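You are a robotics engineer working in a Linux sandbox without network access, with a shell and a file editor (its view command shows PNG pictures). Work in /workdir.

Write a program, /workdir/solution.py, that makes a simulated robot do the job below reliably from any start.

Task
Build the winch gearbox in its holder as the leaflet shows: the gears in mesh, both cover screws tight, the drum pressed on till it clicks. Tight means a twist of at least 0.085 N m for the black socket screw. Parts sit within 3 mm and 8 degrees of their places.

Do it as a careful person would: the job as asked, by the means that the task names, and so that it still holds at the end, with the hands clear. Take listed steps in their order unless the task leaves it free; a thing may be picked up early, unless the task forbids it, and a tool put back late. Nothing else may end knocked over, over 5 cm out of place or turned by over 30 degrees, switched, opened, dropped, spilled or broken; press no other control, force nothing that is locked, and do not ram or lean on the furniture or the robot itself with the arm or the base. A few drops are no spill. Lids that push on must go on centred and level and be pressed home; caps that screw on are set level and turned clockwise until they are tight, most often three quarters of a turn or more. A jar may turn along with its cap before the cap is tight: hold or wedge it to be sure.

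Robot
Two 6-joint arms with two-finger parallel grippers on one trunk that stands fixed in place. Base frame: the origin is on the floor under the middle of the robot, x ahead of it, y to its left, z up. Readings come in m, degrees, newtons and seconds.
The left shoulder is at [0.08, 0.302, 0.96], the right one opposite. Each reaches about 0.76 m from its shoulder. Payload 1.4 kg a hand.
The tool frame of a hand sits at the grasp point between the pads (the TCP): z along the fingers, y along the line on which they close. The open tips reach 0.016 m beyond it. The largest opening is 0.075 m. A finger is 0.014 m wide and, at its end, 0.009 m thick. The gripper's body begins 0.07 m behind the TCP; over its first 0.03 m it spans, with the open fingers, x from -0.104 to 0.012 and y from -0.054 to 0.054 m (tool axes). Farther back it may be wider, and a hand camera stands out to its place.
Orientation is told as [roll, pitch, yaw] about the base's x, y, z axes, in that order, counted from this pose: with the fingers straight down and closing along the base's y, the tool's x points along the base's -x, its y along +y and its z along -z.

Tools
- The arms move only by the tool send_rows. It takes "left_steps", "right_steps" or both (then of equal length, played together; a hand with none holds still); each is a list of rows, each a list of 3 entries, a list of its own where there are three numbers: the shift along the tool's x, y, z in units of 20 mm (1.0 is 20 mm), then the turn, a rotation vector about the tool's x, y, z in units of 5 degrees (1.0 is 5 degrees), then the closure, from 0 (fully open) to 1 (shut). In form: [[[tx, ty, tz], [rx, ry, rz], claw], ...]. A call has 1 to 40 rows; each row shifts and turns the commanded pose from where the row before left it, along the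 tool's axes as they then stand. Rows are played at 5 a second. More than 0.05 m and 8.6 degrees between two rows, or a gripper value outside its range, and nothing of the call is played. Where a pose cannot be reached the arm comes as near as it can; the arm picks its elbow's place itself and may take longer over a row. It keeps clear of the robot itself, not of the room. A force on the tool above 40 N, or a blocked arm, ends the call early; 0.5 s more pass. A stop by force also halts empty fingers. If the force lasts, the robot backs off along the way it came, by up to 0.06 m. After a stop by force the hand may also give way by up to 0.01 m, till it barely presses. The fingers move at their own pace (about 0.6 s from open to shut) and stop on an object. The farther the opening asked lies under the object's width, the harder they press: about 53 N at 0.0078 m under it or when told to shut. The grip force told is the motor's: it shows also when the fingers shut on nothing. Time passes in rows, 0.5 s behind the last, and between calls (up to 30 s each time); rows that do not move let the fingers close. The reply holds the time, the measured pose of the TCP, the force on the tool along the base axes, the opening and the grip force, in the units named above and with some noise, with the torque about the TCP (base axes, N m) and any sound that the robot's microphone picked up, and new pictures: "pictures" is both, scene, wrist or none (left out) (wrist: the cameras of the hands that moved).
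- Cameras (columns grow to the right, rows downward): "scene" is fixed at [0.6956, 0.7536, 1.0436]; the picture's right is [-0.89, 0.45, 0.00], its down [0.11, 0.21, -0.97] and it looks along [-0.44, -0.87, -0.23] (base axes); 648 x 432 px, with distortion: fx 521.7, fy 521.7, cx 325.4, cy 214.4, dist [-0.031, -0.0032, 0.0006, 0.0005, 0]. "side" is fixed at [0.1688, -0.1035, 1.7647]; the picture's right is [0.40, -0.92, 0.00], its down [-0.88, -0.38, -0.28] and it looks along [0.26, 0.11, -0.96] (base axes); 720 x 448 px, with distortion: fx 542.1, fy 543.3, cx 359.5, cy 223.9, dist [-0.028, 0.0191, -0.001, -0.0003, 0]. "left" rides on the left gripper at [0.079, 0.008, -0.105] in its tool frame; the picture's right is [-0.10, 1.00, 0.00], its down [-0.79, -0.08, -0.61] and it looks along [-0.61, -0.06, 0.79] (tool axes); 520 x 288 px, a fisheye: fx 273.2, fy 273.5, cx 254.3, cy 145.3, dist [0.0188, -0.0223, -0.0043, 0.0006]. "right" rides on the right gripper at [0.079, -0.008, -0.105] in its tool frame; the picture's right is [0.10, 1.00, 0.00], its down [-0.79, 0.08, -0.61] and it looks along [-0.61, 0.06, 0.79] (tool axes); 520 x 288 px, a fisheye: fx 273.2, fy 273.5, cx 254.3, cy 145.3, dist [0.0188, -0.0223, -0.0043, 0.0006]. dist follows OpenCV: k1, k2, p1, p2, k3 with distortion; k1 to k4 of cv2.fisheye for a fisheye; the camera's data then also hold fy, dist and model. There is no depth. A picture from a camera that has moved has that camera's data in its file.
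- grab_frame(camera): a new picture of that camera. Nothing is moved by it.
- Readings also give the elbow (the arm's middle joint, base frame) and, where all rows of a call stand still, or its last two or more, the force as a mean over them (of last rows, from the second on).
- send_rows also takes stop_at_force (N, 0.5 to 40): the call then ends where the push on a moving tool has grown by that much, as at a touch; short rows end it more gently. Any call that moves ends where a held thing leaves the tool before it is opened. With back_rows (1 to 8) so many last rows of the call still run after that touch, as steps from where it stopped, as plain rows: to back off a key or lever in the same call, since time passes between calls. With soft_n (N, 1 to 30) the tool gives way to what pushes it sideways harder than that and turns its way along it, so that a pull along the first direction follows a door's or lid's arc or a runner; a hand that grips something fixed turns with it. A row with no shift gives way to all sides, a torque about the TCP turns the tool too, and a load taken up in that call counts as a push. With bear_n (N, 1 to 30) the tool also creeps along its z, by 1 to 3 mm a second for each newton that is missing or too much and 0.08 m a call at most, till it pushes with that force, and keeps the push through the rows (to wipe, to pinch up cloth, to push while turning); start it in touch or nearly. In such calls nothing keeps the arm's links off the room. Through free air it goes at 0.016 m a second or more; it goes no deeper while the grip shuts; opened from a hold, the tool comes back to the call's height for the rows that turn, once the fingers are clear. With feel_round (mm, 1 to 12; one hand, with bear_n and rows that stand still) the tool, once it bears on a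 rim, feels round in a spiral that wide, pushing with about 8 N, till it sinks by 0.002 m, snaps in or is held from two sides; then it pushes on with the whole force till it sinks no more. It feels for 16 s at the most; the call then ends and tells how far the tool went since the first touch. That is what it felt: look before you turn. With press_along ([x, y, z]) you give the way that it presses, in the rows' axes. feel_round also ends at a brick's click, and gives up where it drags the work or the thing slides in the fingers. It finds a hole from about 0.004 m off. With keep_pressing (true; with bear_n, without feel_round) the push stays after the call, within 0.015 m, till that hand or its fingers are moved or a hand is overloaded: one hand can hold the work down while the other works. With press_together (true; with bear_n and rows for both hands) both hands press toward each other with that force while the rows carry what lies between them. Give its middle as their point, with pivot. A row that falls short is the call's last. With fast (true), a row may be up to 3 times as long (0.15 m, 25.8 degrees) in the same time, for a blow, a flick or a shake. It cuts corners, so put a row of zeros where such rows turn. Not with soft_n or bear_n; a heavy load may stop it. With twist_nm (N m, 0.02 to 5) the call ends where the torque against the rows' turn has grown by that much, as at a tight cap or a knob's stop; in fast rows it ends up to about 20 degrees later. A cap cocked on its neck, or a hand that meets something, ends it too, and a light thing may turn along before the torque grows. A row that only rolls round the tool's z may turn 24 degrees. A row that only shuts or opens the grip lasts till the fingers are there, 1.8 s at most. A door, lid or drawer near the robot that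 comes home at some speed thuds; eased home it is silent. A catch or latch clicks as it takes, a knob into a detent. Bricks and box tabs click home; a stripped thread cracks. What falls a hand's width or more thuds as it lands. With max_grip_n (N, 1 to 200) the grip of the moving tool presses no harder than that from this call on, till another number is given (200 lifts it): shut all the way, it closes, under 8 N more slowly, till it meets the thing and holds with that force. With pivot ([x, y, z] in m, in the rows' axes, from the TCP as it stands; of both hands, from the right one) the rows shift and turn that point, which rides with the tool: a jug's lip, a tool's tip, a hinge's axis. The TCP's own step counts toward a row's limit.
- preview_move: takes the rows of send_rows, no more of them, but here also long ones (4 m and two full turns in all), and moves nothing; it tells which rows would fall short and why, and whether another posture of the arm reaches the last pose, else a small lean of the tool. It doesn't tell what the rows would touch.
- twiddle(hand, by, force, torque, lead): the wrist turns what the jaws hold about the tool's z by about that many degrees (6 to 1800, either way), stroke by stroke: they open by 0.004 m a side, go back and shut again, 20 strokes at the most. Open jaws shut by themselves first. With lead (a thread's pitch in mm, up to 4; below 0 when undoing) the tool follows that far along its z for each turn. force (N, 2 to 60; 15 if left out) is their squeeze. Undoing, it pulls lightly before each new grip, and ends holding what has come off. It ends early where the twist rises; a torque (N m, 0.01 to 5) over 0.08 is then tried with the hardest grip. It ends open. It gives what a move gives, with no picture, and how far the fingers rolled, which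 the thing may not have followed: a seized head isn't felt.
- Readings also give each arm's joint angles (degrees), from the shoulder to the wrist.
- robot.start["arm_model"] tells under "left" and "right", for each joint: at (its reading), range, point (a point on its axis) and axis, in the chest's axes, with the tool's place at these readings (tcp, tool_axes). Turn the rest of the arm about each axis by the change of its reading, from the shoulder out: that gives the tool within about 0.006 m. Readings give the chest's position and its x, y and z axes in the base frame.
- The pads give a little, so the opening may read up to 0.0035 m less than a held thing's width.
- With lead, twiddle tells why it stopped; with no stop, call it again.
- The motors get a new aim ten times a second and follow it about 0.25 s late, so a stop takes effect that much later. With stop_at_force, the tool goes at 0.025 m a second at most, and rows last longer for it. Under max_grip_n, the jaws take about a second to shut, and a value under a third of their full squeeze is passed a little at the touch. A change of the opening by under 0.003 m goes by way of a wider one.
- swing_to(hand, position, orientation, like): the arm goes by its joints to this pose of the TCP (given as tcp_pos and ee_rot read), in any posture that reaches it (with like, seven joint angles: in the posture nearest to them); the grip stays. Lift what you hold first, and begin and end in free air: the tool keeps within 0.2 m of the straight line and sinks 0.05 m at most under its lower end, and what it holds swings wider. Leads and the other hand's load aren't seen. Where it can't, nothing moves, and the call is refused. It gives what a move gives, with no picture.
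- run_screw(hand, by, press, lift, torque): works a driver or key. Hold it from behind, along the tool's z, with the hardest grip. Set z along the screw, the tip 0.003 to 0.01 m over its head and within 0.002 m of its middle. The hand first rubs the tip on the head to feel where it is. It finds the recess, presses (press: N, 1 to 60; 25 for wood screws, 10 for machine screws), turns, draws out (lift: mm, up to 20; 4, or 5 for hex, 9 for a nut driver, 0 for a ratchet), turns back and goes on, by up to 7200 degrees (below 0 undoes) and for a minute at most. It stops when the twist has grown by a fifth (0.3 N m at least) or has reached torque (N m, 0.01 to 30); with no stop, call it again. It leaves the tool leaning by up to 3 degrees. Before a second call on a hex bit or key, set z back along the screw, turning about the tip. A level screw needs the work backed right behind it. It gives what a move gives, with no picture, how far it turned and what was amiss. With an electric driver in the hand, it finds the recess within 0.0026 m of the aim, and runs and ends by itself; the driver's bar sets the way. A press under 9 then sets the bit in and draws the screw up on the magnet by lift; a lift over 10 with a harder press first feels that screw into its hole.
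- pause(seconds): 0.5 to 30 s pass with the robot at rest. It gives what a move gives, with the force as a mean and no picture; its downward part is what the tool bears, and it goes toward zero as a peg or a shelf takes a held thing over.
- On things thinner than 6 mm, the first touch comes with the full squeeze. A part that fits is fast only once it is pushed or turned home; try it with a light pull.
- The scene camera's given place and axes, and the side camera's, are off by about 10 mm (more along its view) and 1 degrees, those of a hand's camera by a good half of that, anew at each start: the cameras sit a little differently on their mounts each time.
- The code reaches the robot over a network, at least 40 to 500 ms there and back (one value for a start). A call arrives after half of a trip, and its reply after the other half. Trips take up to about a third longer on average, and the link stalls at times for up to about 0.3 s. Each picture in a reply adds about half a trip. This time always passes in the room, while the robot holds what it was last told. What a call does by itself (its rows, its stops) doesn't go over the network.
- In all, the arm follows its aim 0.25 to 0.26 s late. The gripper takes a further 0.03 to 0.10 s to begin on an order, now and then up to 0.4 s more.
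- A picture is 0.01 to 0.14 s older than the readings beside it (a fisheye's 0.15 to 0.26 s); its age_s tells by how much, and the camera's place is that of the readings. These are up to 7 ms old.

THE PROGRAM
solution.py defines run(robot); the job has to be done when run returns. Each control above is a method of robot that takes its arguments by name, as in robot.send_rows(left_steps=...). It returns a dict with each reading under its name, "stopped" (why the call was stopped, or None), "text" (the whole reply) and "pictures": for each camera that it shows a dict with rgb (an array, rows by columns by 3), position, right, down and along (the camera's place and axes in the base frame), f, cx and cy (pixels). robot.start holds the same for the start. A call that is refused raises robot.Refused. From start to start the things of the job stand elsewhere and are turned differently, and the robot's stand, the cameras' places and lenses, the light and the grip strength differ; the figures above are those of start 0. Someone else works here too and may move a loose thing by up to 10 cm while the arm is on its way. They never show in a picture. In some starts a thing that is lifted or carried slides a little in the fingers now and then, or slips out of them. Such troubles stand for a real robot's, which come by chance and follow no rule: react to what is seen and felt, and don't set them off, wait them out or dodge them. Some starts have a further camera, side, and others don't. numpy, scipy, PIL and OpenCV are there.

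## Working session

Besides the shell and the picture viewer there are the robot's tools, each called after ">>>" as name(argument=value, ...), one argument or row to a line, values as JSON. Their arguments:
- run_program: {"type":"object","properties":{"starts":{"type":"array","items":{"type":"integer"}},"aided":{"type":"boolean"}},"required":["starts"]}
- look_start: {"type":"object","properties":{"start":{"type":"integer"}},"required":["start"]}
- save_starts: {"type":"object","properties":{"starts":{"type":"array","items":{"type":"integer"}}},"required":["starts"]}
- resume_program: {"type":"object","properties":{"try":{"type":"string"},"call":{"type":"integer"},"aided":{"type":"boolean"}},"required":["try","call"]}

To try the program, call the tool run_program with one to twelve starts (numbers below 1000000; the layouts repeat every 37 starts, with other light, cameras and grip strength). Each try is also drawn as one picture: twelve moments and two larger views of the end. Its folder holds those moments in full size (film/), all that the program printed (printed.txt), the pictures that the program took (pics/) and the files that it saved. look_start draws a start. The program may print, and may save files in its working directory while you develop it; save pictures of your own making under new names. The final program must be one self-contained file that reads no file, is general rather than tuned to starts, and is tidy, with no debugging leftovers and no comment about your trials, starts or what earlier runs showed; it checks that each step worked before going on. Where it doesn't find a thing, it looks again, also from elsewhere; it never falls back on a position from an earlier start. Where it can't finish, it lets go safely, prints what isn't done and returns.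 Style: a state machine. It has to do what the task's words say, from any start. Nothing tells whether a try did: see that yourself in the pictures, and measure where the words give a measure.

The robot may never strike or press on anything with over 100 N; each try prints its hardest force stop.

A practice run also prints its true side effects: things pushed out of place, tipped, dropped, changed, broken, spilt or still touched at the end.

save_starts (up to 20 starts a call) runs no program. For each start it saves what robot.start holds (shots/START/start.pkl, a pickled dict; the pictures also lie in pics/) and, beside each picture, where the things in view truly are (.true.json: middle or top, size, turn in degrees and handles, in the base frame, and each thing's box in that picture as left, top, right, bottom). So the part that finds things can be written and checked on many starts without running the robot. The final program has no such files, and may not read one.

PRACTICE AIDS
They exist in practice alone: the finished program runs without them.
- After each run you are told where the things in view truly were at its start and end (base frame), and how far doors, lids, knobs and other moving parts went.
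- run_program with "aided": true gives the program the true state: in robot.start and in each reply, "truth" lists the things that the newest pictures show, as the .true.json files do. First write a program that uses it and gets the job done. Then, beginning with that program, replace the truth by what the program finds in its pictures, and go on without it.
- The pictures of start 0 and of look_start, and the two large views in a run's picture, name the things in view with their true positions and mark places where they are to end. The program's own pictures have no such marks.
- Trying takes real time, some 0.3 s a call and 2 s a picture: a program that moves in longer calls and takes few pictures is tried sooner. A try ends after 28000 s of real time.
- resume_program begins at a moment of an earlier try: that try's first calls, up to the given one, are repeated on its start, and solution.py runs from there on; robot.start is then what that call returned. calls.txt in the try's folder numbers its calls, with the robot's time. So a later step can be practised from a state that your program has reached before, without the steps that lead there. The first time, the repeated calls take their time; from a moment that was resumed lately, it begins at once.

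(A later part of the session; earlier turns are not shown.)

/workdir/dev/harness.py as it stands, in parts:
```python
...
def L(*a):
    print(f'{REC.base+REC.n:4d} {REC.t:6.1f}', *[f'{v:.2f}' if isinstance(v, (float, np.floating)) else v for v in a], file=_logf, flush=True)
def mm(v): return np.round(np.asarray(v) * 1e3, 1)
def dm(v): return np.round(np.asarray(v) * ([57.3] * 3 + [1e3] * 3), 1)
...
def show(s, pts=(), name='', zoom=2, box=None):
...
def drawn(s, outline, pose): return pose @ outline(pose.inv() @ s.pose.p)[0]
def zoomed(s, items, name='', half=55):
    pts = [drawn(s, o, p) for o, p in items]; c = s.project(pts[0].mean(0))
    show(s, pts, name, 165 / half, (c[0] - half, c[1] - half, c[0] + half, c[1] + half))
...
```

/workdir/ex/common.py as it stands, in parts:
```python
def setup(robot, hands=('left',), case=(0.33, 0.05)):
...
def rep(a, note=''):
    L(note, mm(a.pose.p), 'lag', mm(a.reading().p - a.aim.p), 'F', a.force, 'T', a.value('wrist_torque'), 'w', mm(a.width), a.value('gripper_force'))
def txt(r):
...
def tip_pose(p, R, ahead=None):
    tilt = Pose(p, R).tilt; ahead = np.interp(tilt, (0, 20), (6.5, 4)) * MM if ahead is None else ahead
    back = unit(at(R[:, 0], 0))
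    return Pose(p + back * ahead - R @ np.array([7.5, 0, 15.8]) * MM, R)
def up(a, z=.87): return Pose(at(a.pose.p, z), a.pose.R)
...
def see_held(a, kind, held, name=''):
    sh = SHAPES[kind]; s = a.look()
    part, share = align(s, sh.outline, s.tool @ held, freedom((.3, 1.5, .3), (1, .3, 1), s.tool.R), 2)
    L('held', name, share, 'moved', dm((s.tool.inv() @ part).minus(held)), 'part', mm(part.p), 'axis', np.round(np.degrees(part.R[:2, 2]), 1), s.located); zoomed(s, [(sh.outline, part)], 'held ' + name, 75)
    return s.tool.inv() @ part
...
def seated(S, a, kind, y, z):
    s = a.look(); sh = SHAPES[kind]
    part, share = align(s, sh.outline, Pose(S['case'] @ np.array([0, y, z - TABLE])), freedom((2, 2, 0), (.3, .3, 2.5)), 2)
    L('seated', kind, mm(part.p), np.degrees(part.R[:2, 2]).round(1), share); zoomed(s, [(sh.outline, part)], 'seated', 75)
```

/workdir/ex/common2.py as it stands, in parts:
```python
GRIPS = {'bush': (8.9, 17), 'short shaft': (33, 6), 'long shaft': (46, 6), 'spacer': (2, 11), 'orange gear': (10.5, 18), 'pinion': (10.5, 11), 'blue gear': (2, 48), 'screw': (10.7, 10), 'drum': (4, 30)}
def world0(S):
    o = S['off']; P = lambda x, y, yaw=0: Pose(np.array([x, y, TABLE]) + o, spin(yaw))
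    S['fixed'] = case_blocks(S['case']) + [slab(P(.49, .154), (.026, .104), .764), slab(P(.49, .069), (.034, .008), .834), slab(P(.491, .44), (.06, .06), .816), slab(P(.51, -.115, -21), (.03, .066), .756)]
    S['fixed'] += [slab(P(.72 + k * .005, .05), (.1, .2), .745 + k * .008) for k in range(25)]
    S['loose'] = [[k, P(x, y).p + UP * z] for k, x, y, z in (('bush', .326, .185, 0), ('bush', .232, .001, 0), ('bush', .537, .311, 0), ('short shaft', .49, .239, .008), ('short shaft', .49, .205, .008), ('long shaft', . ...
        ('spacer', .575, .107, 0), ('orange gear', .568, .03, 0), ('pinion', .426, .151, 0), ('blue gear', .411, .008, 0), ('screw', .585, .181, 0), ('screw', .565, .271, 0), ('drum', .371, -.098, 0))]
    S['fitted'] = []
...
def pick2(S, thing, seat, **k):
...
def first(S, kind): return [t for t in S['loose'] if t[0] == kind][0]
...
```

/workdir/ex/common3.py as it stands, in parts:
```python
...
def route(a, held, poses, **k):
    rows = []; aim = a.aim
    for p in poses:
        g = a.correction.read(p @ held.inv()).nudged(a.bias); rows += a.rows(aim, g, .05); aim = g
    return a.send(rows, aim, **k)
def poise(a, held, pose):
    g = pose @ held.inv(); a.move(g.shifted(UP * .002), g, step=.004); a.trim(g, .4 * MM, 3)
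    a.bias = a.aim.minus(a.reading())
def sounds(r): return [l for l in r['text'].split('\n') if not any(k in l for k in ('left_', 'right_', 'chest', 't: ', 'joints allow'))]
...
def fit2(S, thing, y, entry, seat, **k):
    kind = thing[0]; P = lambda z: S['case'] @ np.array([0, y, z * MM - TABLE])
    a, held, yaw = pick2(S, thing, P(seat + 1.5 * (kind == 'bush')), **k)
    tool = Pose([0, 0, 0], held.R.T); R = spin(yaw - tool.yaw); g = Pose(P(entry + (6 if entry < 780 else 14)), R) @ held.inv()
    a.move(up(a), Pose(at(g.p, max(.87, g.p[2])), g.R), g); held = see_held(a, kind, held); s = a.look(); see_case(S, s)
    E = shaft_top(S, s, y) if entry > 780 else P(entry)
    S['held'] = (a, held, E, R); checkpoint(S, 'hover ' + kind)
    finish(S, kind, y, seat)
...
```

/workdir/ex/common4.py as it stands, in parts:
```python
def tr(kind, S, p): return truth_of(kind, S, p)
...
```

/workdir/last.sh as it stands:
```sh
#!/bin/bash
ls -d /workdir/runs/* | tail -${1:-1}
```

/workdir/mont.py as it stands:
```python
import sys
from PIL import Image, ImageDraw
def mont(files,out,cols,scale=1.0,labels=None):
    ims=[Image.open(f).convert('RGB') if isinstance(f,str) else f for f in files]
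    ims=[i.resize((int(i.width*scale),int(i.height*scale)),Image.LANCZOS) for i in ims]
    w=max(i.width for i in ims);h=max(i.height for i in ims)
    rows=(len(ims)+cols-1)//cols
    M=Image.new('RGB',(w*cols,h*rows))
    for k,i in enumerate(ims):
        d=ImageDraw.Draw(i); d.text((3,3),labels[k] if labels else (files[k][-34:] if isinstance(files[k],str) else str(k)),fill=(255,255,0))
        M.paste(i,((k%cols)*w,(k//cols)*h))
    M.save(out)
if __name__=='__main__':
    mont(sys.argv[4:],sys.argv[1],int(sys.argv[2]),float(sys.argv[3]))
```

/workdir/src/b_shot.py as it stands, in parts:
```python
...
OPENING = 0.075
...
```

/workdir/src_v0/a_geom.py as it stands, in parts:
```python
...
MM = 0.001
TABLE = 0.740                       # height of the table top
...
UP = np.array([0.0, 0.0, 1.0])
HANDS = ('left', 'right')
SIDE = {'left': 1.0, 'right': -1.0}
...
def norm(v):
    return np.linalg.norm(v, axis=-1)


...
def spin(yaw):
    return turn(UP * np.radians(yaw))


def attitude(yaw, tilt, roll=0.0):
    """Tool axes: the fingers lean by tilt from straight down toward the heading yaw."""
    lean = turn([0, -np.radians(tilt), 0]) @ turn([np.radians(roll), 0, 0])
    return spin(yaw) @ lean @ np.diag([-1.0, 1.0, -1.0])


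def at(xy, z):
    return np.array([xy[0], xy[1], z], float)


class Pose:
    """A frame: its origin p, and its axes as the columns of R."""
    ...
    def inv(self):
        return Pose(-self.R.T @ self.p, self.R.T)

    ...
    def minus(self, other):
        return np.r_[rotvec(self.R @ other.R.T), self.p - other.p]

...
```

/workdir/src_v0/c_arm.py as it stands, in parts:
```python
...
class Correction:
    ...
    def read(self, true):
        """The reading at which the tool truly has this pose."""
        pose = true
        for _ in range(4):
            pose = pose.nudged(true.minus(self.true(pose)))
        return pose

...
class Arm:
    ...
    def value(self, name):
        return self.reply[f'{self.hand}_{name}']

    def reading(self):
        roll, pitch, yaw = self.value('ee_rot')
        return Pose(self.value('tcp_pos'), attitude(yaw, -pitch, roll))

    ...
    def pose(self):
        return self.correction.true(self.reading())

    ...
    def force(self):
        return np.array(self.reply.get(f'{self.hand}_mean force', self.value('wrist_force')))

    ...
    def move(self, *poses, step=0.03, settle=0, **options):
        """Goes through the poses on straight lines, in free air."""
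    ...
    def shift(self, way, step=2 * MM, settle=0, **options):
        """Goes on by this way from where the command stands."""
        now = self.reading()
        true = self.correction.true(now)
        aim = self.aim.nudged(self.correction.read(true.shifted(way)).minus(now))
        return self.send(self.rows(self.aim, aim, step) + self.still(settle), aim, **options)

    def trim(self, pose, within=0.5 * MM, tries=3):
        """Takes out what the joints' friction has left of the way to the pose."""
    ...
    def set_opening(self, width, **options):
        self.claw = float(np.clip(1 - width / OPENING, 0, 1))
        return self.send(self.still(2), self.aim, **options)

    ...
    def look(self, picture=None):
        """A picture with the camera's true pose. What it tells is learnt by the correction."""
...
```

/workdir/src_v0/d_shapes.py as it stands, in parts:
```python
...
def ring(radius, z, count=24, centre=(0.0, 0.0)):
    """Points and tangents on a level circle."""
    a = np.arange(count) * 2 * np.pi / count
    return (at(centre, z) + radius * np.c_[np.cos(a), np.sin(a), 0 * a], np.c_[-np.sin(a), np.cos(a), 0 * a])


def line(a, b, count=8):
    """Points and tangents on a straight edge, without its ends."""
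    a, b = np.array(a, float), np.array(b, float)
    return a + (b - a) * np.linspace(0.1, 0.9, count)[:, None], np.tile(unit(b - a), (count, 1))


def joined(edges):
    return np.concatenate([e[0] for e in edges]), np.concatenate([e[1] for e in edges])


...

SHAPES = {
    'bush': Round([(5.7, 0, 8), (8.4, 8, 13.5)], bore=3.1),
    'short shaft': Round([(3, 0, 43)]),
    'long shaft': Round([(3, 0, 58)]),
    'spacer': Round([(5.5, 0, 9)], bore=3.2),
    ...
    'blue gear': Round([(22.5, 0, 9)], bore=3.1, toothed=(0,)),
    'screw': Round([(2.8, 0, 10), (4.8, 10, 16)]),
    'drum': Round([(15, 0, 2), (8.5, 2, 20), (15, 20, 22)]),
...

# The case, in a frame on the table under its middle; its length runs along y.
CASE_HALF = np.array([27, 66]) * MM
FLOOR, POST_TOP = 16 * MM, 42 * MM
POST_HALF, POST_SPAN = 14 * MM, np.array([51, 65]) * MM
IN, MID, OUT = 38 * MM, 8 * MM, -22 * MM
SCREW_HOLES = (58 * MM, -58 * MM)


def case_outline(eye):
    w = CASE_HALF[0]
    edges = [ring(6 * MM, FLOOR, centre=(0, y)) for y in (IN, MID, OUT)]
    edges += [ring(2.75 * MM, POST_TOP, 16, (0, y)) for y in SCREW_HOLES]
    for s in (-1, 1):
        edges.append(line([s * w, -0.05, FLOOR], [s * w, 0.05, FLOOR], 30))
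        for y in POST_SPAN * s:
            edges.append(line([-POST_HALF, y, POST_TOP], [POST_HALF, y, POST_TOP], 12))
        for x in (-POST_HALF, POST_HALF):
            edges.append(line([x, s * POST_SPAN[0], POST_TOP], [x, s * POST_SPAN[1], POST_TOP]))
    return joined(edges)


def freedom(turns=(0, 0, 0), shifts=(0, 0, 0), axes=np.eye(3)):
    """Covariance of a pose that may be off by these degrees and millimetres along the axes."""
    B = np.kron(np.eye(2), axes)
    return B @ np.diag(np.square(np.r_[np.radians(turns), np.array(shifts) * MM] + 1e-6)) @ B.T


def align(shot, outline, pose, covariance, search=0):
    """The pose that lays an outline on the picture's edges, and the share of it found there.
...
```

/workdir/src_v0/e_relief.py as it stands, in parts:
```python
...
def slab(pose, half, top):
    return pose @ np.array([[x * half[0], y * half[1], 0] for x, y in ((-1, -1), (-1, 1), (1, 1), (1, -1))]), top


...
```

View /tmp/a.png

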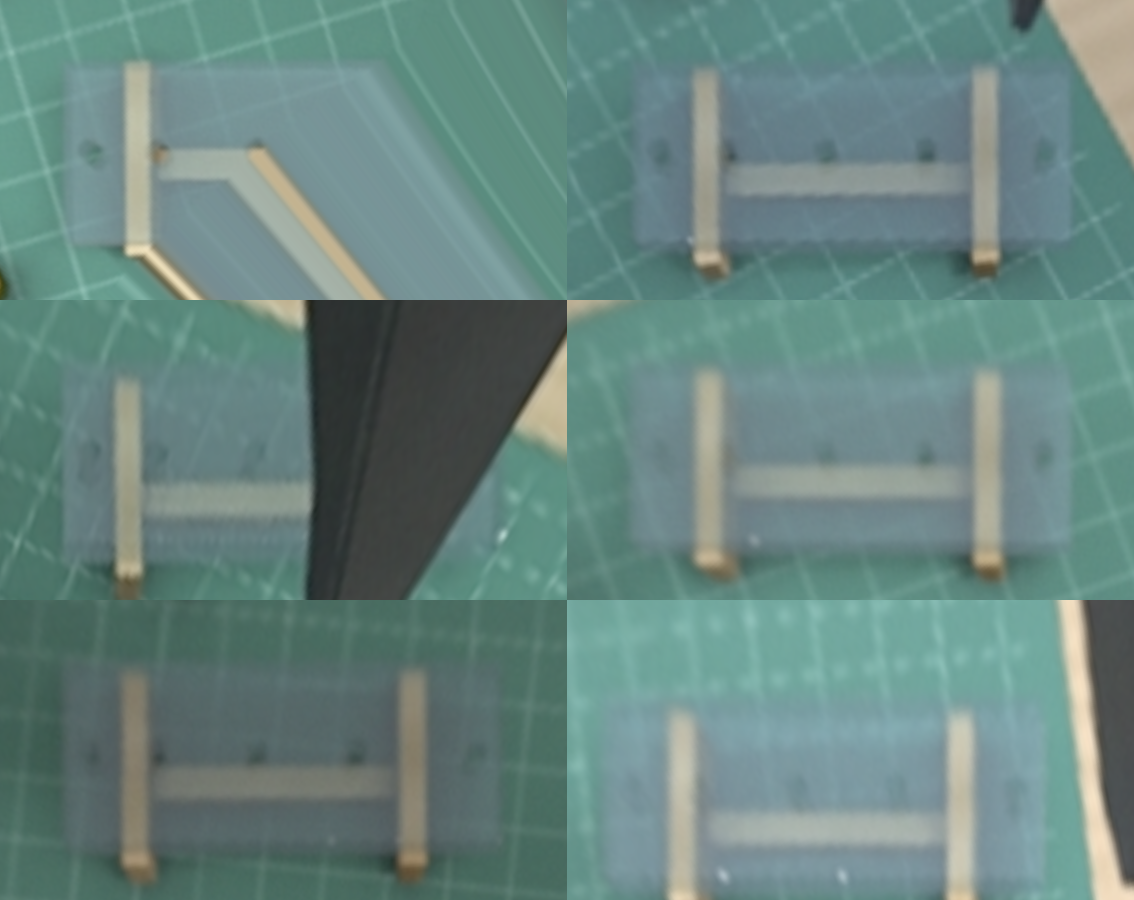

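```bash
cd /workdir; cat ex/e11.py; python3 - <<'EOF'
import re
s=open('/workdir/src/d_shapes.py').read()
s=s.replace('''SHAPES = {
''','''# The case, in a frame on the table under its middle; its length runs along y.
CASE_HALF = np.array([27, 66]) * MM
FLOOR, POST_TOP = 16 * MM, 42 * MM
POST_HALF, POST_SPAN = 14 * MM, np.array([51, 65]) * MM
IN, MID, OUT = 38 * MM, 8 * MM, -22 * MM
SCREW_HOLES = (58 * MM, -58 * MM)
CORNERS = np.array([[-1, -1], [-1, 1], [1, 1], [1, -1]])


class Cover:
    """The clear plate, in a frame under its middle with the case's axes."""
    height = 6 * MM
    radius = norm(CASE_HALF)

    def outline(self, eye):
        edges = [ring(3.3 * MM, self.height, 12, (0, y)) for y in (IN, MID, OUT) + SCREW_HOLES]
        for a, b in zip(CORNERS * CASE_HALF, np.roll(CORNERS, 1, 0) * CASE_HALF):
            facing = (eye[:2] - a) @ (a + b) > 0
            edges.append(line(at(a, self.height * (not facing)), at(b, self.height * (not facing)),
                              int(norm(a - b) / (2.5 * MM))))
        return joined(edges)

    def solids(self):
        return [np.array([at(c, z) for c in CORNERS * CASE_HALF for z in (0, self.height)])]


SHAPES = {
''')
s=s.replace('''    'screw': Round''','''    'cover': Cover(),
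    'screw': Round''')
s=s.replace('''}

# The case, in a frame on the table under its middle; its length runs along y.
CASE_HALF = np.array([27, 66]) * MM
FLOOR, POST_TOP = 16 * MM, 42 * MM
POST_HALF, POST_SPAN = 14 * MM, np.array([51, 65]) * MM
IN, MID, OUT = 38 * MM, 8 * MM, -22 * MM
SCREW_HOLES = (58 * MM, -58 * MM)
''','}\n')
open('/workdir/src/d_shapes.py','w').write(s)
EOF
cat > ex/e16.py <<'EOF'
def home(S, but=None):
    for b in S['arms'].values():
        if b is not but and abs(b.pose.p[1]) < .29: b.move(up(b), Pose([.28, .3 * SIDE[b.hand], .93], attitude(0, 0)))
def say(S, a, held, n, kind, p, r): L('  ', n, mm((a.pose @ held).p - p), a.force.round(1), a.value('wrist_torque'), tr(kind, S, p), *[t[:330] for t in sounds(r)])
def cover(S):
    a = S['arms']['right']; home(S, a); sh = SHAPES['cover']
    part = Pose(np.array([.51, -.115, .750]) + S['off'], spin(-21)); R = attitude(69, 10); g = lambda h: tip_pose(part.p + UP * (h - 3 * MM), R)
    a.claw = 0; a.move(up(a), Pose(at(g(0).p, .87), R), g(.025))
    for h in (.025, 0):
        a.move(g(h), step=.008); a.trim(g(h), .8 * MM); s = a.look(); part, share = align(s, sh.outline, part, freedom((0, 0, 2), (2, 2, 0)), 2)
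        L('cover', mm(part.p), part.yaw, share, dm(s.tool.minus(g(h)))); show(s, [drawn(s, sh.outline, part)], 'cover')
    a.set_opening(0); rep(a, 'gripped'); held = a.pose.inv() @ part; held.p[1] = 0; a.shift(UP * .03, step=.008); held = see_held(a, 'cover', held, 'lifted')
    G = lambda z: S['case'] @ Pose([0, 0, z * MM - TABLE]); g = G(815) @ held.inv()
    a.move(up(a), Pose(at(g.p, .87), g.R), g); held = see_held(a, 'cover', held); s = a.look(); show(s, [drawn(s, sh.outline, s.tool @ held), drawn(s, case_outline, S['case'])], 'hover')
    poise(a, held, G(808.5))
    for k in range(3):
        r = a.shift(-UP * ((a.pose @ held).p[2] - .779), step=1.5 * MM, stop_at_force=7); say(S, a, held, 'down', 'cover', G(782).p, r)
        if (a.pose @ held).p[2] < .7845: break
        a.shift(UP * .003); poise(a, held, G((a.pose @ held).p[2] * 1e3))
    a.set_opening(.066); a.shift(UP * .04, step=.01); s = a.look(); part, share = align(s, sh.outline, G(782), freedom((0, 0, 1), (1, 1, 1)), 2)
    L('cover on', dm(part.minus(G(782))), share, tr('cover', S, part.p)); show(s, [drawn(s, sh.outline, part)], 'on')
    S['fixed'].append(slab(S['case'], CASE_HALF, .788)); S['cover'] = part
def screw(S, thing, y, how):
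    kind = 'screw'; P = lambda z: S['case'] @ np.array([0, y, z * MM - TABLE])
    a, held, yaw = pick2(S, thing, P(779), hands=('left',))
    tool = Pose([0, 0, 0], held.R.T); R = spin(yaw - tool.yaw); g = Pose(P(794), R) @ held.inv()
    a.move(up(a), Pose(at(g.p, .87), g.R), g); held = see_held(a, kind, held); poise(a, held, Pose(P(790.5), R))
    for k in range(3):
        r = a.shift(-UP * ((a.pose @ held).p[2] - .777), step=1.5 * MM, stop_at_force=7); say(S, a, held, 'down', kind, P(778), r)
        if (a.pose @ held).p[2] < .785: break
        a.shift(UP * .004); poise(a, held, Pose(P(790.5), R))
    r = a.set_opening(.018); a.shift(UP * .02, step=.008); say(S, a, held, 'let go', kind, P(778), r); seated(S, a, kind, y, .782)
    T = lambda z, yaw: Pose(P(z + 15.8), attitude(yaw, 0))
    a.move(T(810, -40)); a.look(); a.move(T(792.5, -40), step=.005); a.trim(T(792.5, -40)); s = a.look(); zoomed(s, [(SHAPES[kind].outline, Pose(P(782)))], 'regrip', 75)
    held = a.pose.inv() @ Pose(P(782))
    if how:
        for k in range(3):
            r = REC.twiddle(hand='left', by=720, force=15, torque=.11, lead=1.0); a.reply = r; a.aim = a.reading(); say(S, a, held, 'twiddle', kind, P(778), r); L(r['text'][:500].replace('\n', ' | ')); L(a.pose.yaw, a.width)
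            s = a.look(); zoomed(s, [(SHAPES[kind].outline, Pose(P(778)))], 'twiddled', 75)
            if 'tight' in r['text'] or 'twist' in r['text']: break
    else:
        for k in range(10):
            a.move(T(792.5 - min(3, k * .4), 30), step=.01); a.trim(T(792.5 - min(3, k * .4), 30)); a.set_opening(0); a.shift(-UP * MM); a.bias = a.aim.minus(a.reading()); z = a.pose.p[2] * 1e3 - 15.8
            r = route(a, Pose([0, 0, 0]), [T(z - j * .03, 30 - j * 8) for j in range(1, 16)], twist_nm=.15); say(S, a, held, f'stroke {a.pose.yaw:.0f}', kind, P(778), r); a.set_opening(.018)
            if r['stopped']: break
    a.claw = 1 - .018 / OPENING; a.shift(UP * .03, step=.008); seated(S, a, kind, y, .778); S['fitted'].append([kind, P(778)])
def drum(S):
    kind = 'drum'; P = lambda z: S['case'] @ np.array([0, OUT, z * MM - TABLE]); GRIPS['drum'] = (8, 30)
    a, held, yaw = pick2(S, first(S, kind), P(788), tilts=(0, 5, 10))
    tool = Pose([0, 0, 0], held.R.T); R = spin(yaw - tool.yaw); g = Pose(P(815), R) @ held.inv()
    a.move(up(a), Pose(at(g.p, .87), g.R), g); held = see_held(a, kind, held); poise(a, held, Pose(P(808.5), R))
    r = a.shift(-UP * .022, step=1.5 * MM, stop_at_force=7); say(S, a, held, 'down', kind, P(788), r)
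    for k in range(8):
        r = a.shift(-UP * .0015, step=MM, settle=2); say(S, a, held, 'press', kind, P(788), r)
        if a.force[2] > 32 or 'click' in r['text']: break
    held = see_held(a, kind, held, 'pressed'); a.shift(UP * .004); r = a.set_opening(.04); a.shift(UP * .03, step=.008); say(S, a, held, 'end', kind, P(788), r); seated(S, a, kind, OUT, .789)
def dev_main(robot):
    S = setup(robot, HANDS); world0(S)
    fit2(S, first(S, 'bush'), OUT, 756, 748); fit2(S, first(S, 'long shaft'), OUT, 761.5, 747.5)
    cover(S)
    screw(S, first(S, 'screw'), SCREW_HOLES[0], 1); screw(S, first(S, 'screw'), SCREW_HOLES[1], 0)
    drum(S)
EOF
./mk.sh "ex/common.py ex/common2.py ex/common3.py ex/common4.py ex/e16.py"
```

```text
def route(a, held, poses, **k):
    """commands the held part through true poses, keeping the present lag"""
    rows = []; aim = a.aim
    for p in poses:
        g = a.correction.read(p @ held.inv()).nudged(a.bias); rows += a.rows(aim, g, .05); aim = g
    return a.send(rows, aim, **k)
def poise(a, held, pose):
    g = pose @ held.inv(); a.move(g.shifted(UP * .002), g, step=.004); a.trim(g, .4 * MM, 3)
    a.bias = a.aim.minus(a.reading())
def dev_main(robot):
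    S = restore('015_start0', 41); a, held = S['held']
    P = lambda z: S['case'] @ np.array([0, MID, z * MM - TABLE]); R = (a.pose @ held).R
    back = unit(at(a.pose.R[:, 0], 0)); side = np.cross(UP, back)
    def st(): return f"{mm((a.pose @ held).p - P(756))} {np.round(a.force)}"
    for t in range(6):
        ang = t * 1.05 + .3; off = np.array([np.cos(ang), np.sin(ang), 0]) * 1.0 * MM
        for name in ('T1', 'T2', 'W', 'X'):
            t0 = REC.t; out = []
            if name[0] == 'T':
                u = -back if name == 'T1' else side; ax = np.cross(UP, u)
                G = lambda e, z, al: Pose(P(756 + z) + off + u * e * MM, turn(ax * np.radians(al)) @ R)
                al = 15
                poise(a, held, G(-2.5, 3.2, al))
                route(a, held, [G(-2.5, z, al) for z in (1, -1, -2.2)] + [G(-2.5 + k * .75, -2.2 - k * .2, al) for k in range(1, 9)]); out.append(st())
                route(a, held, [G(3.5 - k * .25, -3.8 - k * .25, al * (1 - k / 8)) for k in range(1, 9)]); out.append(st())
                route(a, held, [G(1.5 - k * .5, -5.8 - k * .3, 0) for k in range(1, 4)]); out.append(st())
            else:
                G = lambda z, rv=(0, 0, 0): Pose(P(756 + z) + off, turn(np.radians(rv)) @ R)
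                poise(a, held, G(1.8)); route(a, held, [G(z) for z in (0, -1.5, -2.7)]); out.append(st())
                if name == 'W':
                    route(a, held, [G(-2.7 - k * .06, 7 * min(1, k / 3, (32 - k) / 4) * np.array([np.cos(k * .785), np.sin(k * .785), 0])) for k in range(1, 33)]); out.append(st())
                    route(a, held, [G(-5.5)]); out.append(st())
                else:
                    route(a, held, [G(-2.7 - k * .5) for k in range(1, 9)]); out.append(st())
                    route(a, held, [G(-6.7, (0, 0, y)) for y in (7, 14, 7, 0, -7, -14, -7, 0)]); out.append(st())
            z = (a.pose @ held).p[2]
            L(name, ' > '.join(out), 'IN' if z < .7522 else '', truth_of('bush', S, P(756)))
            a.shift(UP * (.762 - (a.correction.true(a.aim) @ held).p[2]), step=.004); a.aim = a.aim.toward(a.reading(), .5)
            a.move(Pose(P(761), R) @ held.inv())
            held = see_held(a, 'bush', held)
        s = a.look(); S['case'], sh = align(s, case_outline, S['case'], freedom((0, 0, .5), (1, 1, 0))); L('case', mm(S['case'].p), sh)
built
```

>>> run_program(
  starts=[0],
  aided=true,
)

```text
start 0: the program ran to its end; ended at 550 s after 301 calls; force stops 0; side effects: none; picture: runs/025_start0/film.png
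truly, at the start (base frame, m): bronze bush middle [0.326, 0.185, 0.747], turned 90.0 degrees; short steel shaft middle [0.49, 0.239, 0.769], turned -90.0 degrees; bronze bush middle [0.232, 0.001, 0.747], turned -10.0 degrees; short steel shaft middle [0.49, 0.205, 0.769], turned -90.0 degrees; bronze bush middle [0.537, 0.311, 0.747], turned 48.0 degrees; long steel shaft middle [0.49, 0.171, 0.777], turned -90.0 degrees; black spacer middle [0.575, 0.107, 0.744], turned 117.0 degrees; orange double gear middle [0.568, 0.03, 0.749], turned 2.0 degrees; white pinion middle [0.426, 0.151, 0.749], turned -76.0 degrees; blue output gear middle [0.411, 0.008, 0.744], turned -174.0 degrees; clear gearbox cover middle [0.51, -0.115, 0.753], turned -111.0 degrees; black socket screw middle [0.585, 0.181, 0.748], turned -102.0 degrees; black socket screw middle [0.565, 0.271, 0.748], turned -16.0 degrees; red winch drum middle [0.371, -0.098, 0.751], turned -134.0 degrees; address label middle [0.446, 0.44, 0.815], turned -90.0 degrees; label feeder middle [0.491, 0.44, 0.777], turned -90.0 degrees
truly, at the end (base frame, m): bronze bush middle [0.326, 0.185, 0.747], turned 90.0 degrees; short steel shaft middle [0.49, 0.239, 0.769], turned -90.0 degrees; bronze bush middle [0.232, 0.001, 0.747], turned -10.0 degrees; short steel shaft middle [0.49, 0.205, 0.769], turned -90.0 degrees; bronze bush middle [0.537, 0.311, 0.747], turned 48.0 degrees; long steel shaft middle [0.307, 0.028, 0.763], turned -99.0 degrees; black spacer middle [0.575, 0.107, 0.744], turned 117.0 degrees; orange double gear middle [0.568, 0.03, 0.749], turned 2.0 degrees; white pinion middle [0.426, 0.151, 0.749], turned -76.0 degrees; blue output gear middle [0.412, 0.008, 0.744], turned -174.0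 degrees; clear gearbox cover middle [0.3, 0.049, 0.766], turned -91.0 degrees; black socket screw middle [0.272, 0.21, 0.744], turned 69.0 degrees; black socket screw middle [0.333, -0.037, 0.746], turned -63.0 degrees; red winch drum middle [0.375, 0.021, 0.753], turned -30.0 degrees; purple gearbox case middle [0.33, 0.051, 0.763], turned -90.0 degrees; red-handled hex key middle [0.49, 0.069, 0.789], turned -90.0 degrees
```

```bash
cd /workdir; cat $(./last.sh)/log.txt | grep -v STOP | sed -n '/checkpoint long shaft/,$p' | cut -c1-560
```

```text
  64  122.1 == checkpoint long shaft
  69  132.7 cover [ 499.8 -104.6  750. ] -21.05 0.60 [ 0.2  0.1 -0.1  1.4  3.9  0.8]
  74  138.6 cover [ 500.  -104.5  750. ] -20.86 0.66 [-0.2  0.4  0.3 -3.2  0.3 -4.2]
  75  141.1 gripped [ 498.9 -105.2  761.4] lag [ 0.2  0.6 -0.7] F [ 0.2   0.32 -0.2 ] T [0.0, 0.04, -0.01] w 52.80 53.00
  77  142.9 held lifted 0.60 moved [-0.  -0.5  0.  -0.2  0.1 -0.2] part [ 498.5 -104.   776.7] axis [ 0.1 -0.3] True
  79  147.4 held  0.67 moved [-0.   0.1  0.1 -0.   0.1 -0.3] part [318.5  60.5 816. ] axis [0.1 0.1] True
  85  155.9    down [-0.  -0.4 24. ] [ 0.4 -0.7  0. ] [-0.06, 0.05, -0.02] ([0.331, 0.049, 0.809], 0, -90.0) stopped in row 6 (right hand): the force on the tool changed by as much as was asked; the commanded pose now lies on the row's line, as far along as the tool got
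  91  164.4    down [-0.6 -0.8 23.9] [1.4 1.9 2. ] [-0.09, 0.03, -0.06] ([0.33, 0.048, 0.809], 1, -90.0) stopped in row 7 (right hand): the force on the tool changed by as much as was asked; the commanded pose now lies on the row's line, as far along as the tool got
  97  172.2    down [-0.9 -0.8 23.8] [0.7 0.3 1. ] [0.0, 0.0, 0.0] ([0.33, 0.049, 0.809], 1, -90.0) stopped in row 4 (right hand): the force on the tool changed by as much as was asked; the commanded pose now lies on the row's line, as far along as the tool got
 104  180.7 cover on [-0.   0.   0.9  0.9 -0.7 -0.6] 0.57 ([0.331, 0.049, 0.785], 0, -89.0)
 104  180.7 plan screw (np.float64(4.986381044895203), 'left', 20, -10, -35, 12, 12)
 112  198.6 screw at [576.1 190.9 740. ] 0.53 True tool off [ 0.2  0.1 -0.1 -1.3  1.5 -1.8]
 113  201.0 gripped [572.5 191.7 766.7] lag [ 0.2  1.2 -1.9] F [-0.05  0.12 -0.2 ] T [-0.05, -0.01, 0.01] w 8.00 53.10
 115  202.8 held lifted 0.44 moved [-0.  -0.   0.   0.2 -0.2  0.3] part [575.2 192.2 767.3] axis [-0.2 -0.1] True
 117  207.2 held  0.39 moved [ 0.  -0.  -0.  -0.2  0.   0. ] part [321.4 119.4 794.1] axis [-0.5 -0.3] True
 122  214.8    down [0.1 0.3 9.7] [ 0.  -0.9  2.2] [0.04, 0.01, 0.01] ([0.329, 0.109, 0.796], 1, -127.0) stopped in row 6 (left hand): the force on the tool changed by as much as was asked; the commanded pose now lies on the row's line, as far along as the tool got
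 125  219.6    down [-0.1  0.1  9.6] [-0.3 -1.3  2.2] [0.04, 0.03, 0.01] ([0.329, 0.109, 0.796], 1, -127.0) stopped in row 5 (left hand): the force on the tool changed by as much as was asked; the commanded pose now lies on the row's line, as far along as the tool got
 128  224.6    down [-0.   0.2  9.5] [ 0.6 -1.5  2.8] [0.04, 0.04, 0.02] ([0.329, 0.109, 0.796], 1, -127.0) stopped in row 5 (left hand): the force on the tool changed by as much as was asked; the commanded pose now lies on the row's line, as far along as the tool got
 135  234.0    let go [ 0.7 -0.  32.1] [-0.7  0.4 -1.6] [-0.04, -0.06, -0.03] ([0.335, 0.101, 0.792], 76, -176.0)
 136  234.0 seated screw [320.3 118.  781.9] [-1.3  0.5] 0.25
 141  242.5    twiddle [-1.   1.4  4.2] [ 0.2 -0.4  1.9] [0.02, 0.01, -0.01] ([0.335, 0.102, 0.792], 74, -175.0) fingers rolled: 0.0 strokes: 0 stopped: the jaws are shut, and hold nothing
 141  242.5 t: 242.5 | left_tcp_pos: [0.3269, 0.1031, 0.8093] | left_ee_rot: [-1.4, -1.7, -41.3] | left_wrist_force: [0.7, 1.0, 1.7] | left_mean force: [0.25, -0.35, 1.89] | left_wrist_torque: [0.02, 0.01, -0.01] | left_gripper_width: 0.0001 | left_gripper_force: 0.5 | left_joint angles: [36.3, 31.1, 0.0, 105.1, 42.2, 88.4, -5.0] | left_elbow: [0.1871, 0.2076, 1.184] | right_tcp_pos: [0.2949, -0.3085, 0.9299] | right_ee_rot: [3.1, -0.2, 0.7] | right_wrist_force: [-0.6, 0.1, 0.3] | right_mean force: [0.09, 0.07, -0.17] | right_wrist_to
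 141  242.5 -39.91 0.00
 143  245.7    twiddle [-1.3  1.3  4. ] [ 0.  -0.   2.2] [-0.01, -0.02, 0.01] ([0.335, 0.102, 0.792], 74, -175.0) fingers rolled: 0.0 strokes: 0 stopped: the jaws are shut, and hold nothing
 143  245.7 t: 245.7 | left_tcp_pos: [0.3268, 0.1032, 0.8092] | left_ee_rot: [-1.4, -1.6, -41.3] | left_wrist_force: [0.8, -0.8, 1.7] | left_mean force: [0.01, -0.05, 2.15] | left_wrist_torque: [-0.01, -0.02, 0.01] | left_gripper_width: 0.0001 | left_gripper_force: 0.1 | left_joint angles: [36.3, 31.1, 0.0, 105.1, 42.2, 88.4, -5.0] | left_elbow: [0.1871, 0.2076, 1.184] | right_tcp_pos: [0.2949, -0.3085, 0.9299] | right_ee_rot: [3.1, -0.2, 0.7] | right_wrist_force: [0.4, 0.2, 0.9] | right_mean force: [0.11, -0.29, -0.24] | right_wrist_
 143  245.7 -40.00 0.00
 145  248.8    twiddle [-1.3  1.3  3.9] [-0.2  0.1  2.1] [0.02, -0.03, 0.02] ([0.335, 0.102, 0.792], 74, -174.0) fingers rolled: 0.0 strokes: 0 stopped: the jaws are shut, and hold nothing
 145  248.8 t: 248.8 | left_tcp_pos: [0.3268, 0.1032, 0.8091] | left_ee_rot: [-1.4, -1.6, -41.3] | left_wrist_force: [0.3, 0.0, 2.3] | left_mean force: [-0.16, 0.12, 2.08] | left_wrist_torque: [0.02, -0.03, 0.02] | left_gripper_width: 0.0001 | left_gripper_force: 0.1 | left_joint angles: [36.3, 31.1, 0.0, 105.2, 42.2, 88.4, -5.0] | left_elbow: [0.1871, 0.2076, 1.184] | right_tcp_pos: [0.2949, -0.3085, 0.9299] | right_ee_rot: [3.1, -0.2, 0.7] | right_wrist_force: [-0.4, 0.8, -0.6] | right_mean force: [0.21, -0.17, -0.25] | right_wrist_
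 145  248.8 -40.00 0.00
 148  251.3 seated screw [320.5 118.  781.6] [-1.4  1.1] 0.33
 148  251.3 plan screw (np.float64(4.666257390918874), 'left', 15, 0, -50, 12, 12)
 153  262.9 screw at [555.  281.2 740. ] 0.53 True tool off [-0.2 -0.3 -0.3 -0.2 -1.5 -0.3]
 154  265.2 gripped [554.3 278.9 767.5] lag [ 1.4 -1.9  0.1] F [ 0.86 -0.5   1.91] T [0.04, 0.03, 0.01] w 8.70 53.30
 156  266.9 held lifted 0.71 moved [-0.  -0.2  0.  -1.6 -0.3 -1. ] part [555.  280.  766.8] axis [ 0.2 -0.1] True
 158  272.2 held  0.65 moved [-0.  -1.6  0.  -0.   0.   0.3] part [320.1   1.4 794.3] axis [-1.1  1.1] True
 163  279.7    down [ 0.2  0.1 11.1] [ 0.4 -1.5  1.9] [0.06, -0.02, 0.02] ([0.33, -0.006, 0.796], 2, -65.0) stopped in row 5 (left hand): the force on the tool changed by as much as was asked; the commanded pose now lies on the row's line, as far along as the tool got
 169  287.6    down [-1.4  0.6 10.8] [ 1.3 -0.6  1.7] [0.05, 0.02, 0.03] ([0.329, -0.005, 0.796], 2, -65.0) stopped in row 4 (left hand): the force on the tool changed by as much as was asked; the commanded pose now lies on the row's line, as far along as the tool got
 175  295.8    down [-0.3  1.1 10.9] [ 1.1 -0.5  0.9] [0.03, 0.07, -0.07] ([0.33, -0.005, 0.796], 2, -66.0) stopped in row 5 (left hand): the force on the tool changed by as much as was asked; the commanded pose now lies on the row's line, as far along as the tool got
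 182  305.0    let go [ 0.2 -0.1 29.6] [-0.3 -0.1 -1.7] [-0.02, -0.02, 0.0] ([0.333, -0.037, 0.746], 51, -63.0)
 183  305.0 seated screw [320.3   2.1 781.8] [-0.4  0. ] 0.36
 196  327.8    stroke -89 [-1.1  1.   3.2] [ 0.9 -1.5 -0.6] [-0.03, 0.0, 0.06] ([0.333, -0.037, 0.746], 51, -63.0)
 203  344.2    stroke -90 [-2.1  1.5  3.4] [ 4.1 -4.4 -0.5] [0.01, 0.05, 0.02] ([0.333, -0.037, 0.746], 51, -63.0)
 211  362.4    stroke -89 [-0.9  1.3  2.6] [ 3.9 -3.  -0.8] [0.04, 0.03, 0.05] ([0.333, -0.037, 0.746], 51, -63.0)
 219  380.0    stroke -90 [-1.7  1.7  1.9] [ 0.6  0.9 -1.6] [-0.02, -0.04, 0.02] ([0.333, -0.037, 0.746], 51, -63.0)
 225  395.5    stroke -89 [-0.7  1.9  2.1] [-2.1  2.2  0.2] [-0.01, -0.04, 0.04] ([0.333, -0.037, 0.746], 51, -63.0)
 233  413.1    stroke -90 [-1.9  2.1  2. ] [ 3.  -5.   1.1] [0.02, 0.05, 0.06] ([0.333, -0.037, 0.746], 51, -63.0)
 241  430.8    stroke -89 [-0.8  0.6  1.6] [ 3.1 -4.8  1.2] [0.02, 0.05, 0.05] ([0.333, -0.037, 0.746], 51, -63.0)
 249  448.4    stroke -89 [-0.5 -0.2  1.4] [ 2.5 -5.2  3.2] [0.05, 0.01, 0.05] ([0.333, -0.037, 0.746], 51, -63.0)
 254  462.6    stroke -89 [0.1 0.9 1.7] [-2.6  3.2 -0.1] [-0.05, 0.01, 0.04] ([0.333, -0.037, 0.746], 51, -63.0)
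 259  476.7    stroke -89 [0.3 1.2 1.6] [-1.9  3.2  0.6] [-0.02, -0.06, 0.05] ([0.333, -0.037, 0.746], 51, -63.0)
 262  480.1 seated screw [319.8   2.  780.6] [-0.1  1.3] 0.41
 262  480.1 plan drum (np.float64(4.742525257625604), 'right', 10, 35, 50, 12, 8)
 270  496.4 moved
 270  496.4 plan drum (np.float64(4.725104110164424), 'left', 10, -60, -45, 12, 8)
 278  513.8 drum at [275.1 -82.9 740. ] 0.61 True tool off [ 0.2 -0.2 -0.1  0.4  3.9 -2.9]
 279  516.0 gripped [275.7 -82.  764.2] lag [ 1.4 -0.9 -0.8] F [-1.36  1.93  0.03] T [-0.02, -0.02, -0.03] w 28.10 53.40
 281  517.8 held lifted 0.20 moved [-0.1  1.   0.  -1.3  0.2 -0.4] part [276.6 -81.5 767. ] axis [ 0.4 -1. ] True
 283  521.5 held  0.47 moved [-0.1 -1.5  0.  -1.3  0.  -1.9] part [323.1  38.6 817.2] axis [-1.4  0.6] True
 288  529.6    down [-0.7 -0.5 18.1] [-0.2 -0.3  2.6] [0.01, 0.01, -0.01] ([0.329, 0.028, 0.816], 1, -114.0) stopped in row 7 (left hand): the force on the tool changed by as much as was asked; the commanded pose now lies on the row's line, as far along as the tool got
 289  531.4    press [-1.1 -0.6 17.7] [ 0.7 -0.6  3.8] [0.02, 0.05, -0.01] ([0.329, 0.028, 0.816], 1, -114.0)
 290  533.1    press [-1.  -0.8 17.2] [-1.1  1.4  4.7] [0.05, 0.03, 0.02] ([0.329, 0.028, 0.816], 1, -114.0)
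 291  534.8    press [-1.2 -0.7 16.6] [-0.1  0.4  6.6] [0.06, 0.04, 0.01] ([0.329, 0.028, 0.816], 1, -114.0)
 292  536.6    press [-3.1 -1.4 15.5] [-1.4  0.8  7.3] [0.03, 0.05, -0.03] ([0.327, 0.027, 0.815], 1, -114.0)
 293  538.3    press [-6.7 -0.4 12.4] [-2.8  1.8  5. ] [0.02, 0.05, -0.04] ([0.322, 0.027, 0.811], 2, -114.0)
 294  540.0    press [-2.4 -1.9 10.9] [-1.1  0.2  2.8] [-0.01, 0.08, 0.01] ([0.327, 0.025, 0.81], 1, -114.0)
 295  541.8    press [-1.7 -1.8  8.4] [-0.6  0.1  1.4] [-0.01, 0.05, -0.04] ([0.328, 0.026, 0.807], 1, -114.0)
 296  543.5    press [-1.4 -2.3  7.1] [-0.4  0.2  1.5] [0.04, 0.07, 0.0] ([0.328, 0.026, 0.806], 1, -114.0)
 297  543.5 held pressed 0.41 moved [-0.  -0.   0.   0.5 -0.1 -0.6] part [317.4  36.7 795.5] axis [0.3 0.3] True
 300  548.8    end [-2.2 -2.3 38.4] [ 0.2  0.9 -1.7] [-0.05, -0.02, -0.01] ([0.375, 0.021, 0.753], 171, -30.0)
 301  548.8 seated drum [320.1  38.1 785. ] [-0.7  0.5] 0.22
```

```bash
cd /workdir; cat runs/025_start0/log.txt | grep -v STOP | sed -n '1,/checkpoint long shaft/p' | cut -c1-170; cd runs/025_start0; ls my_*.png | head -30 | tr '\n' ' '; python3 ../../mont.py /tmp/a.png 6 0.55 $(ls my_*.png | head -6) my_0113* my_0115* my_0117* my_0136* my_0154* my_0156* my_0158* my_0183* 2>/dev/null ||  python3 ../../mont.py /tmp/a.png 6 0.55 $(ls my_*.png | head -6) $(ls my_01[1-8]*)
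```

```text
   6    9.0 left mount [-0.6  0.5  0.1 -2.6  0.1  2.8] case [320.2  60.3 740. ] 0.84
  13   26.0 right mount [-0.5  0.1  0.4 -3.2 -2.7 -0. ] case [340.3  40.1 740. ] 0.76
  14   33.3 plan bush (np.float64(5.94884741764055), 'right', 25, 65, 90, 12, 12)
  21   47.7 bush at [316.6 195.  740. ] 0.69 True tool off [ -2.9   0.9  -2.   -1.8 -17.8 104.7]
  22   49.9 gripped [312.8 174.5 869.7] lag [ -5.  -42.5 251.7] F [-1.06 -6.26  0.53] T [0.55, 0.04, 0.01] w 0.20 40.20
  24   51.6 held lifted 0.27 moved [-0.   0.4  0.  -0.2 -0.2  0.1] part [317.2 181.4 762.7] axis [1.  2.4] True
  26   53.7 held  0.23 moved [-0.  -0.4  0.   0.4 -0.   0.1] part [319.6 189.6 814.2] axis [-0.1  0. ] True
  27   53.7 case [320.2  60.3 740. ] 0.00
  27   53.7 == checkpoint hover bush
  33   70.3     [-1.5 -0.  -0.3] [1. 0. 2.] ([0.232, 0.001, 0.747], 0, -10.0)
  34   73.1     [ 0.7 -0.5 -4.2] [-2. -1.  0.] ([0.232, 0.001, 0.747], 0, -10.0)
  35   75.0    down [-0.4 -1.3 -2. ] [0.4 0.2 0.2] ([0.232, 0.001, 0.747], 0, -10.0)
  36   75.0 held down 0.18 moved [ 0.  -0.3 -0.   0.2  0.1  0. ] part [318.1  39.  746.4] axis [-0.  0.] True
  39   78.9 seated bush [320.2  38.3 747.8] [-0.1  0.3] 0.23
  39   78.9    end [-2.   0.7 25.1] [-0.4  0.1 -2.5] ([0.232, 0.001, 0.747], 0, -10.0)
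  39   78.9 == checkpoint bush
  39   78.9 plan long shaft (np.float64(4.3095090442705875), 'left', 10, -15, -45, 12, 12)
  47   97.1 long shaft at [480.7 181.  748. ] 0.51 True tool off [ 0.2  0.2 -0.  -1.3  1.2 -2.2]
  48   99.3 gripped [478.4 181.8 807.9] lag [-1.1 -0.5 -1.5] F [ 4.63 -1.7   0.11] T [-0.02, 0.04, 0.01] w 4.50 52.90
  50  101.0 held lifted 0.89 moved [-0.1 -0.5  0.  -0.7 -0.3 -0.4] part [481.9 181.4 777.2] axis [-0.5 -0. ] True
  52  105.1 held  0.81 moved [ 0.1 -0.1 -0.   0.2 -0.1 -0.2] part [318.4  39.8 768. ] axis [-0.1 -0.5] True
  53  105.1 case [320.2  60.1 740. ] 0.85
  53  105.1 == checkpoint hover long shaft
  58  112.8     [-0.6  0.1 -2.2] [-1.  2.  0.] ([0.33, 0.031, 0.788], 1, -119.0)
  59  115.4     [-0.7 -1.8 -4.5] [ 1. -2.  0.] ([0.329, 0.028, 0.785], 1, -120.0)
  60  118.0    down [-0.7 -0.4  1.2] [-0.4 -0.7  1.7] ([0.329, 0.03, 0.777], 1, -120.0) stopped in row 7 (left hand): the force on the tool changed by as much as was aske
  61  118.0 held down 0.74 moved [-0.1 -0.5  0.  -1.7 -0.1 -1.2] part [320.4  38.  750. ] axis [-0.2  0.6] True
  64  122.1 seated long shaft [320.4  38.1 749.7] [-0.9  1. ] 0.66
  64  122.1    end [ 1.  -0.6 28.7] [-0.1  0.4 -2.3] ([0.329, 0.03, 0.777], 0, -120.0)
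  64  122.1 == checkpoint long shaft
my_0021_0.png my_0024_1.png my_0026_2.png my_0036_3.png my_0039_4.png my_0047_5.png my_0050_6.png my_0052_7.png my_0061_8.png my_0064_9.png my_0069_10.png my_0074_11.png my_0077_12.png my_0079_13.png my_0080_14.png my_0104_15.png my_0112_16.png my_0115_17.png my_0117_18.png my_0136_19.png my_0140_20.png my_0142_21.png my_0144_22.png my_0146_23.png my_0148_24.png my_0153_25.png my_0156_26.png my_0158_27.png my_0183_28.png my_0190_29.png 
```

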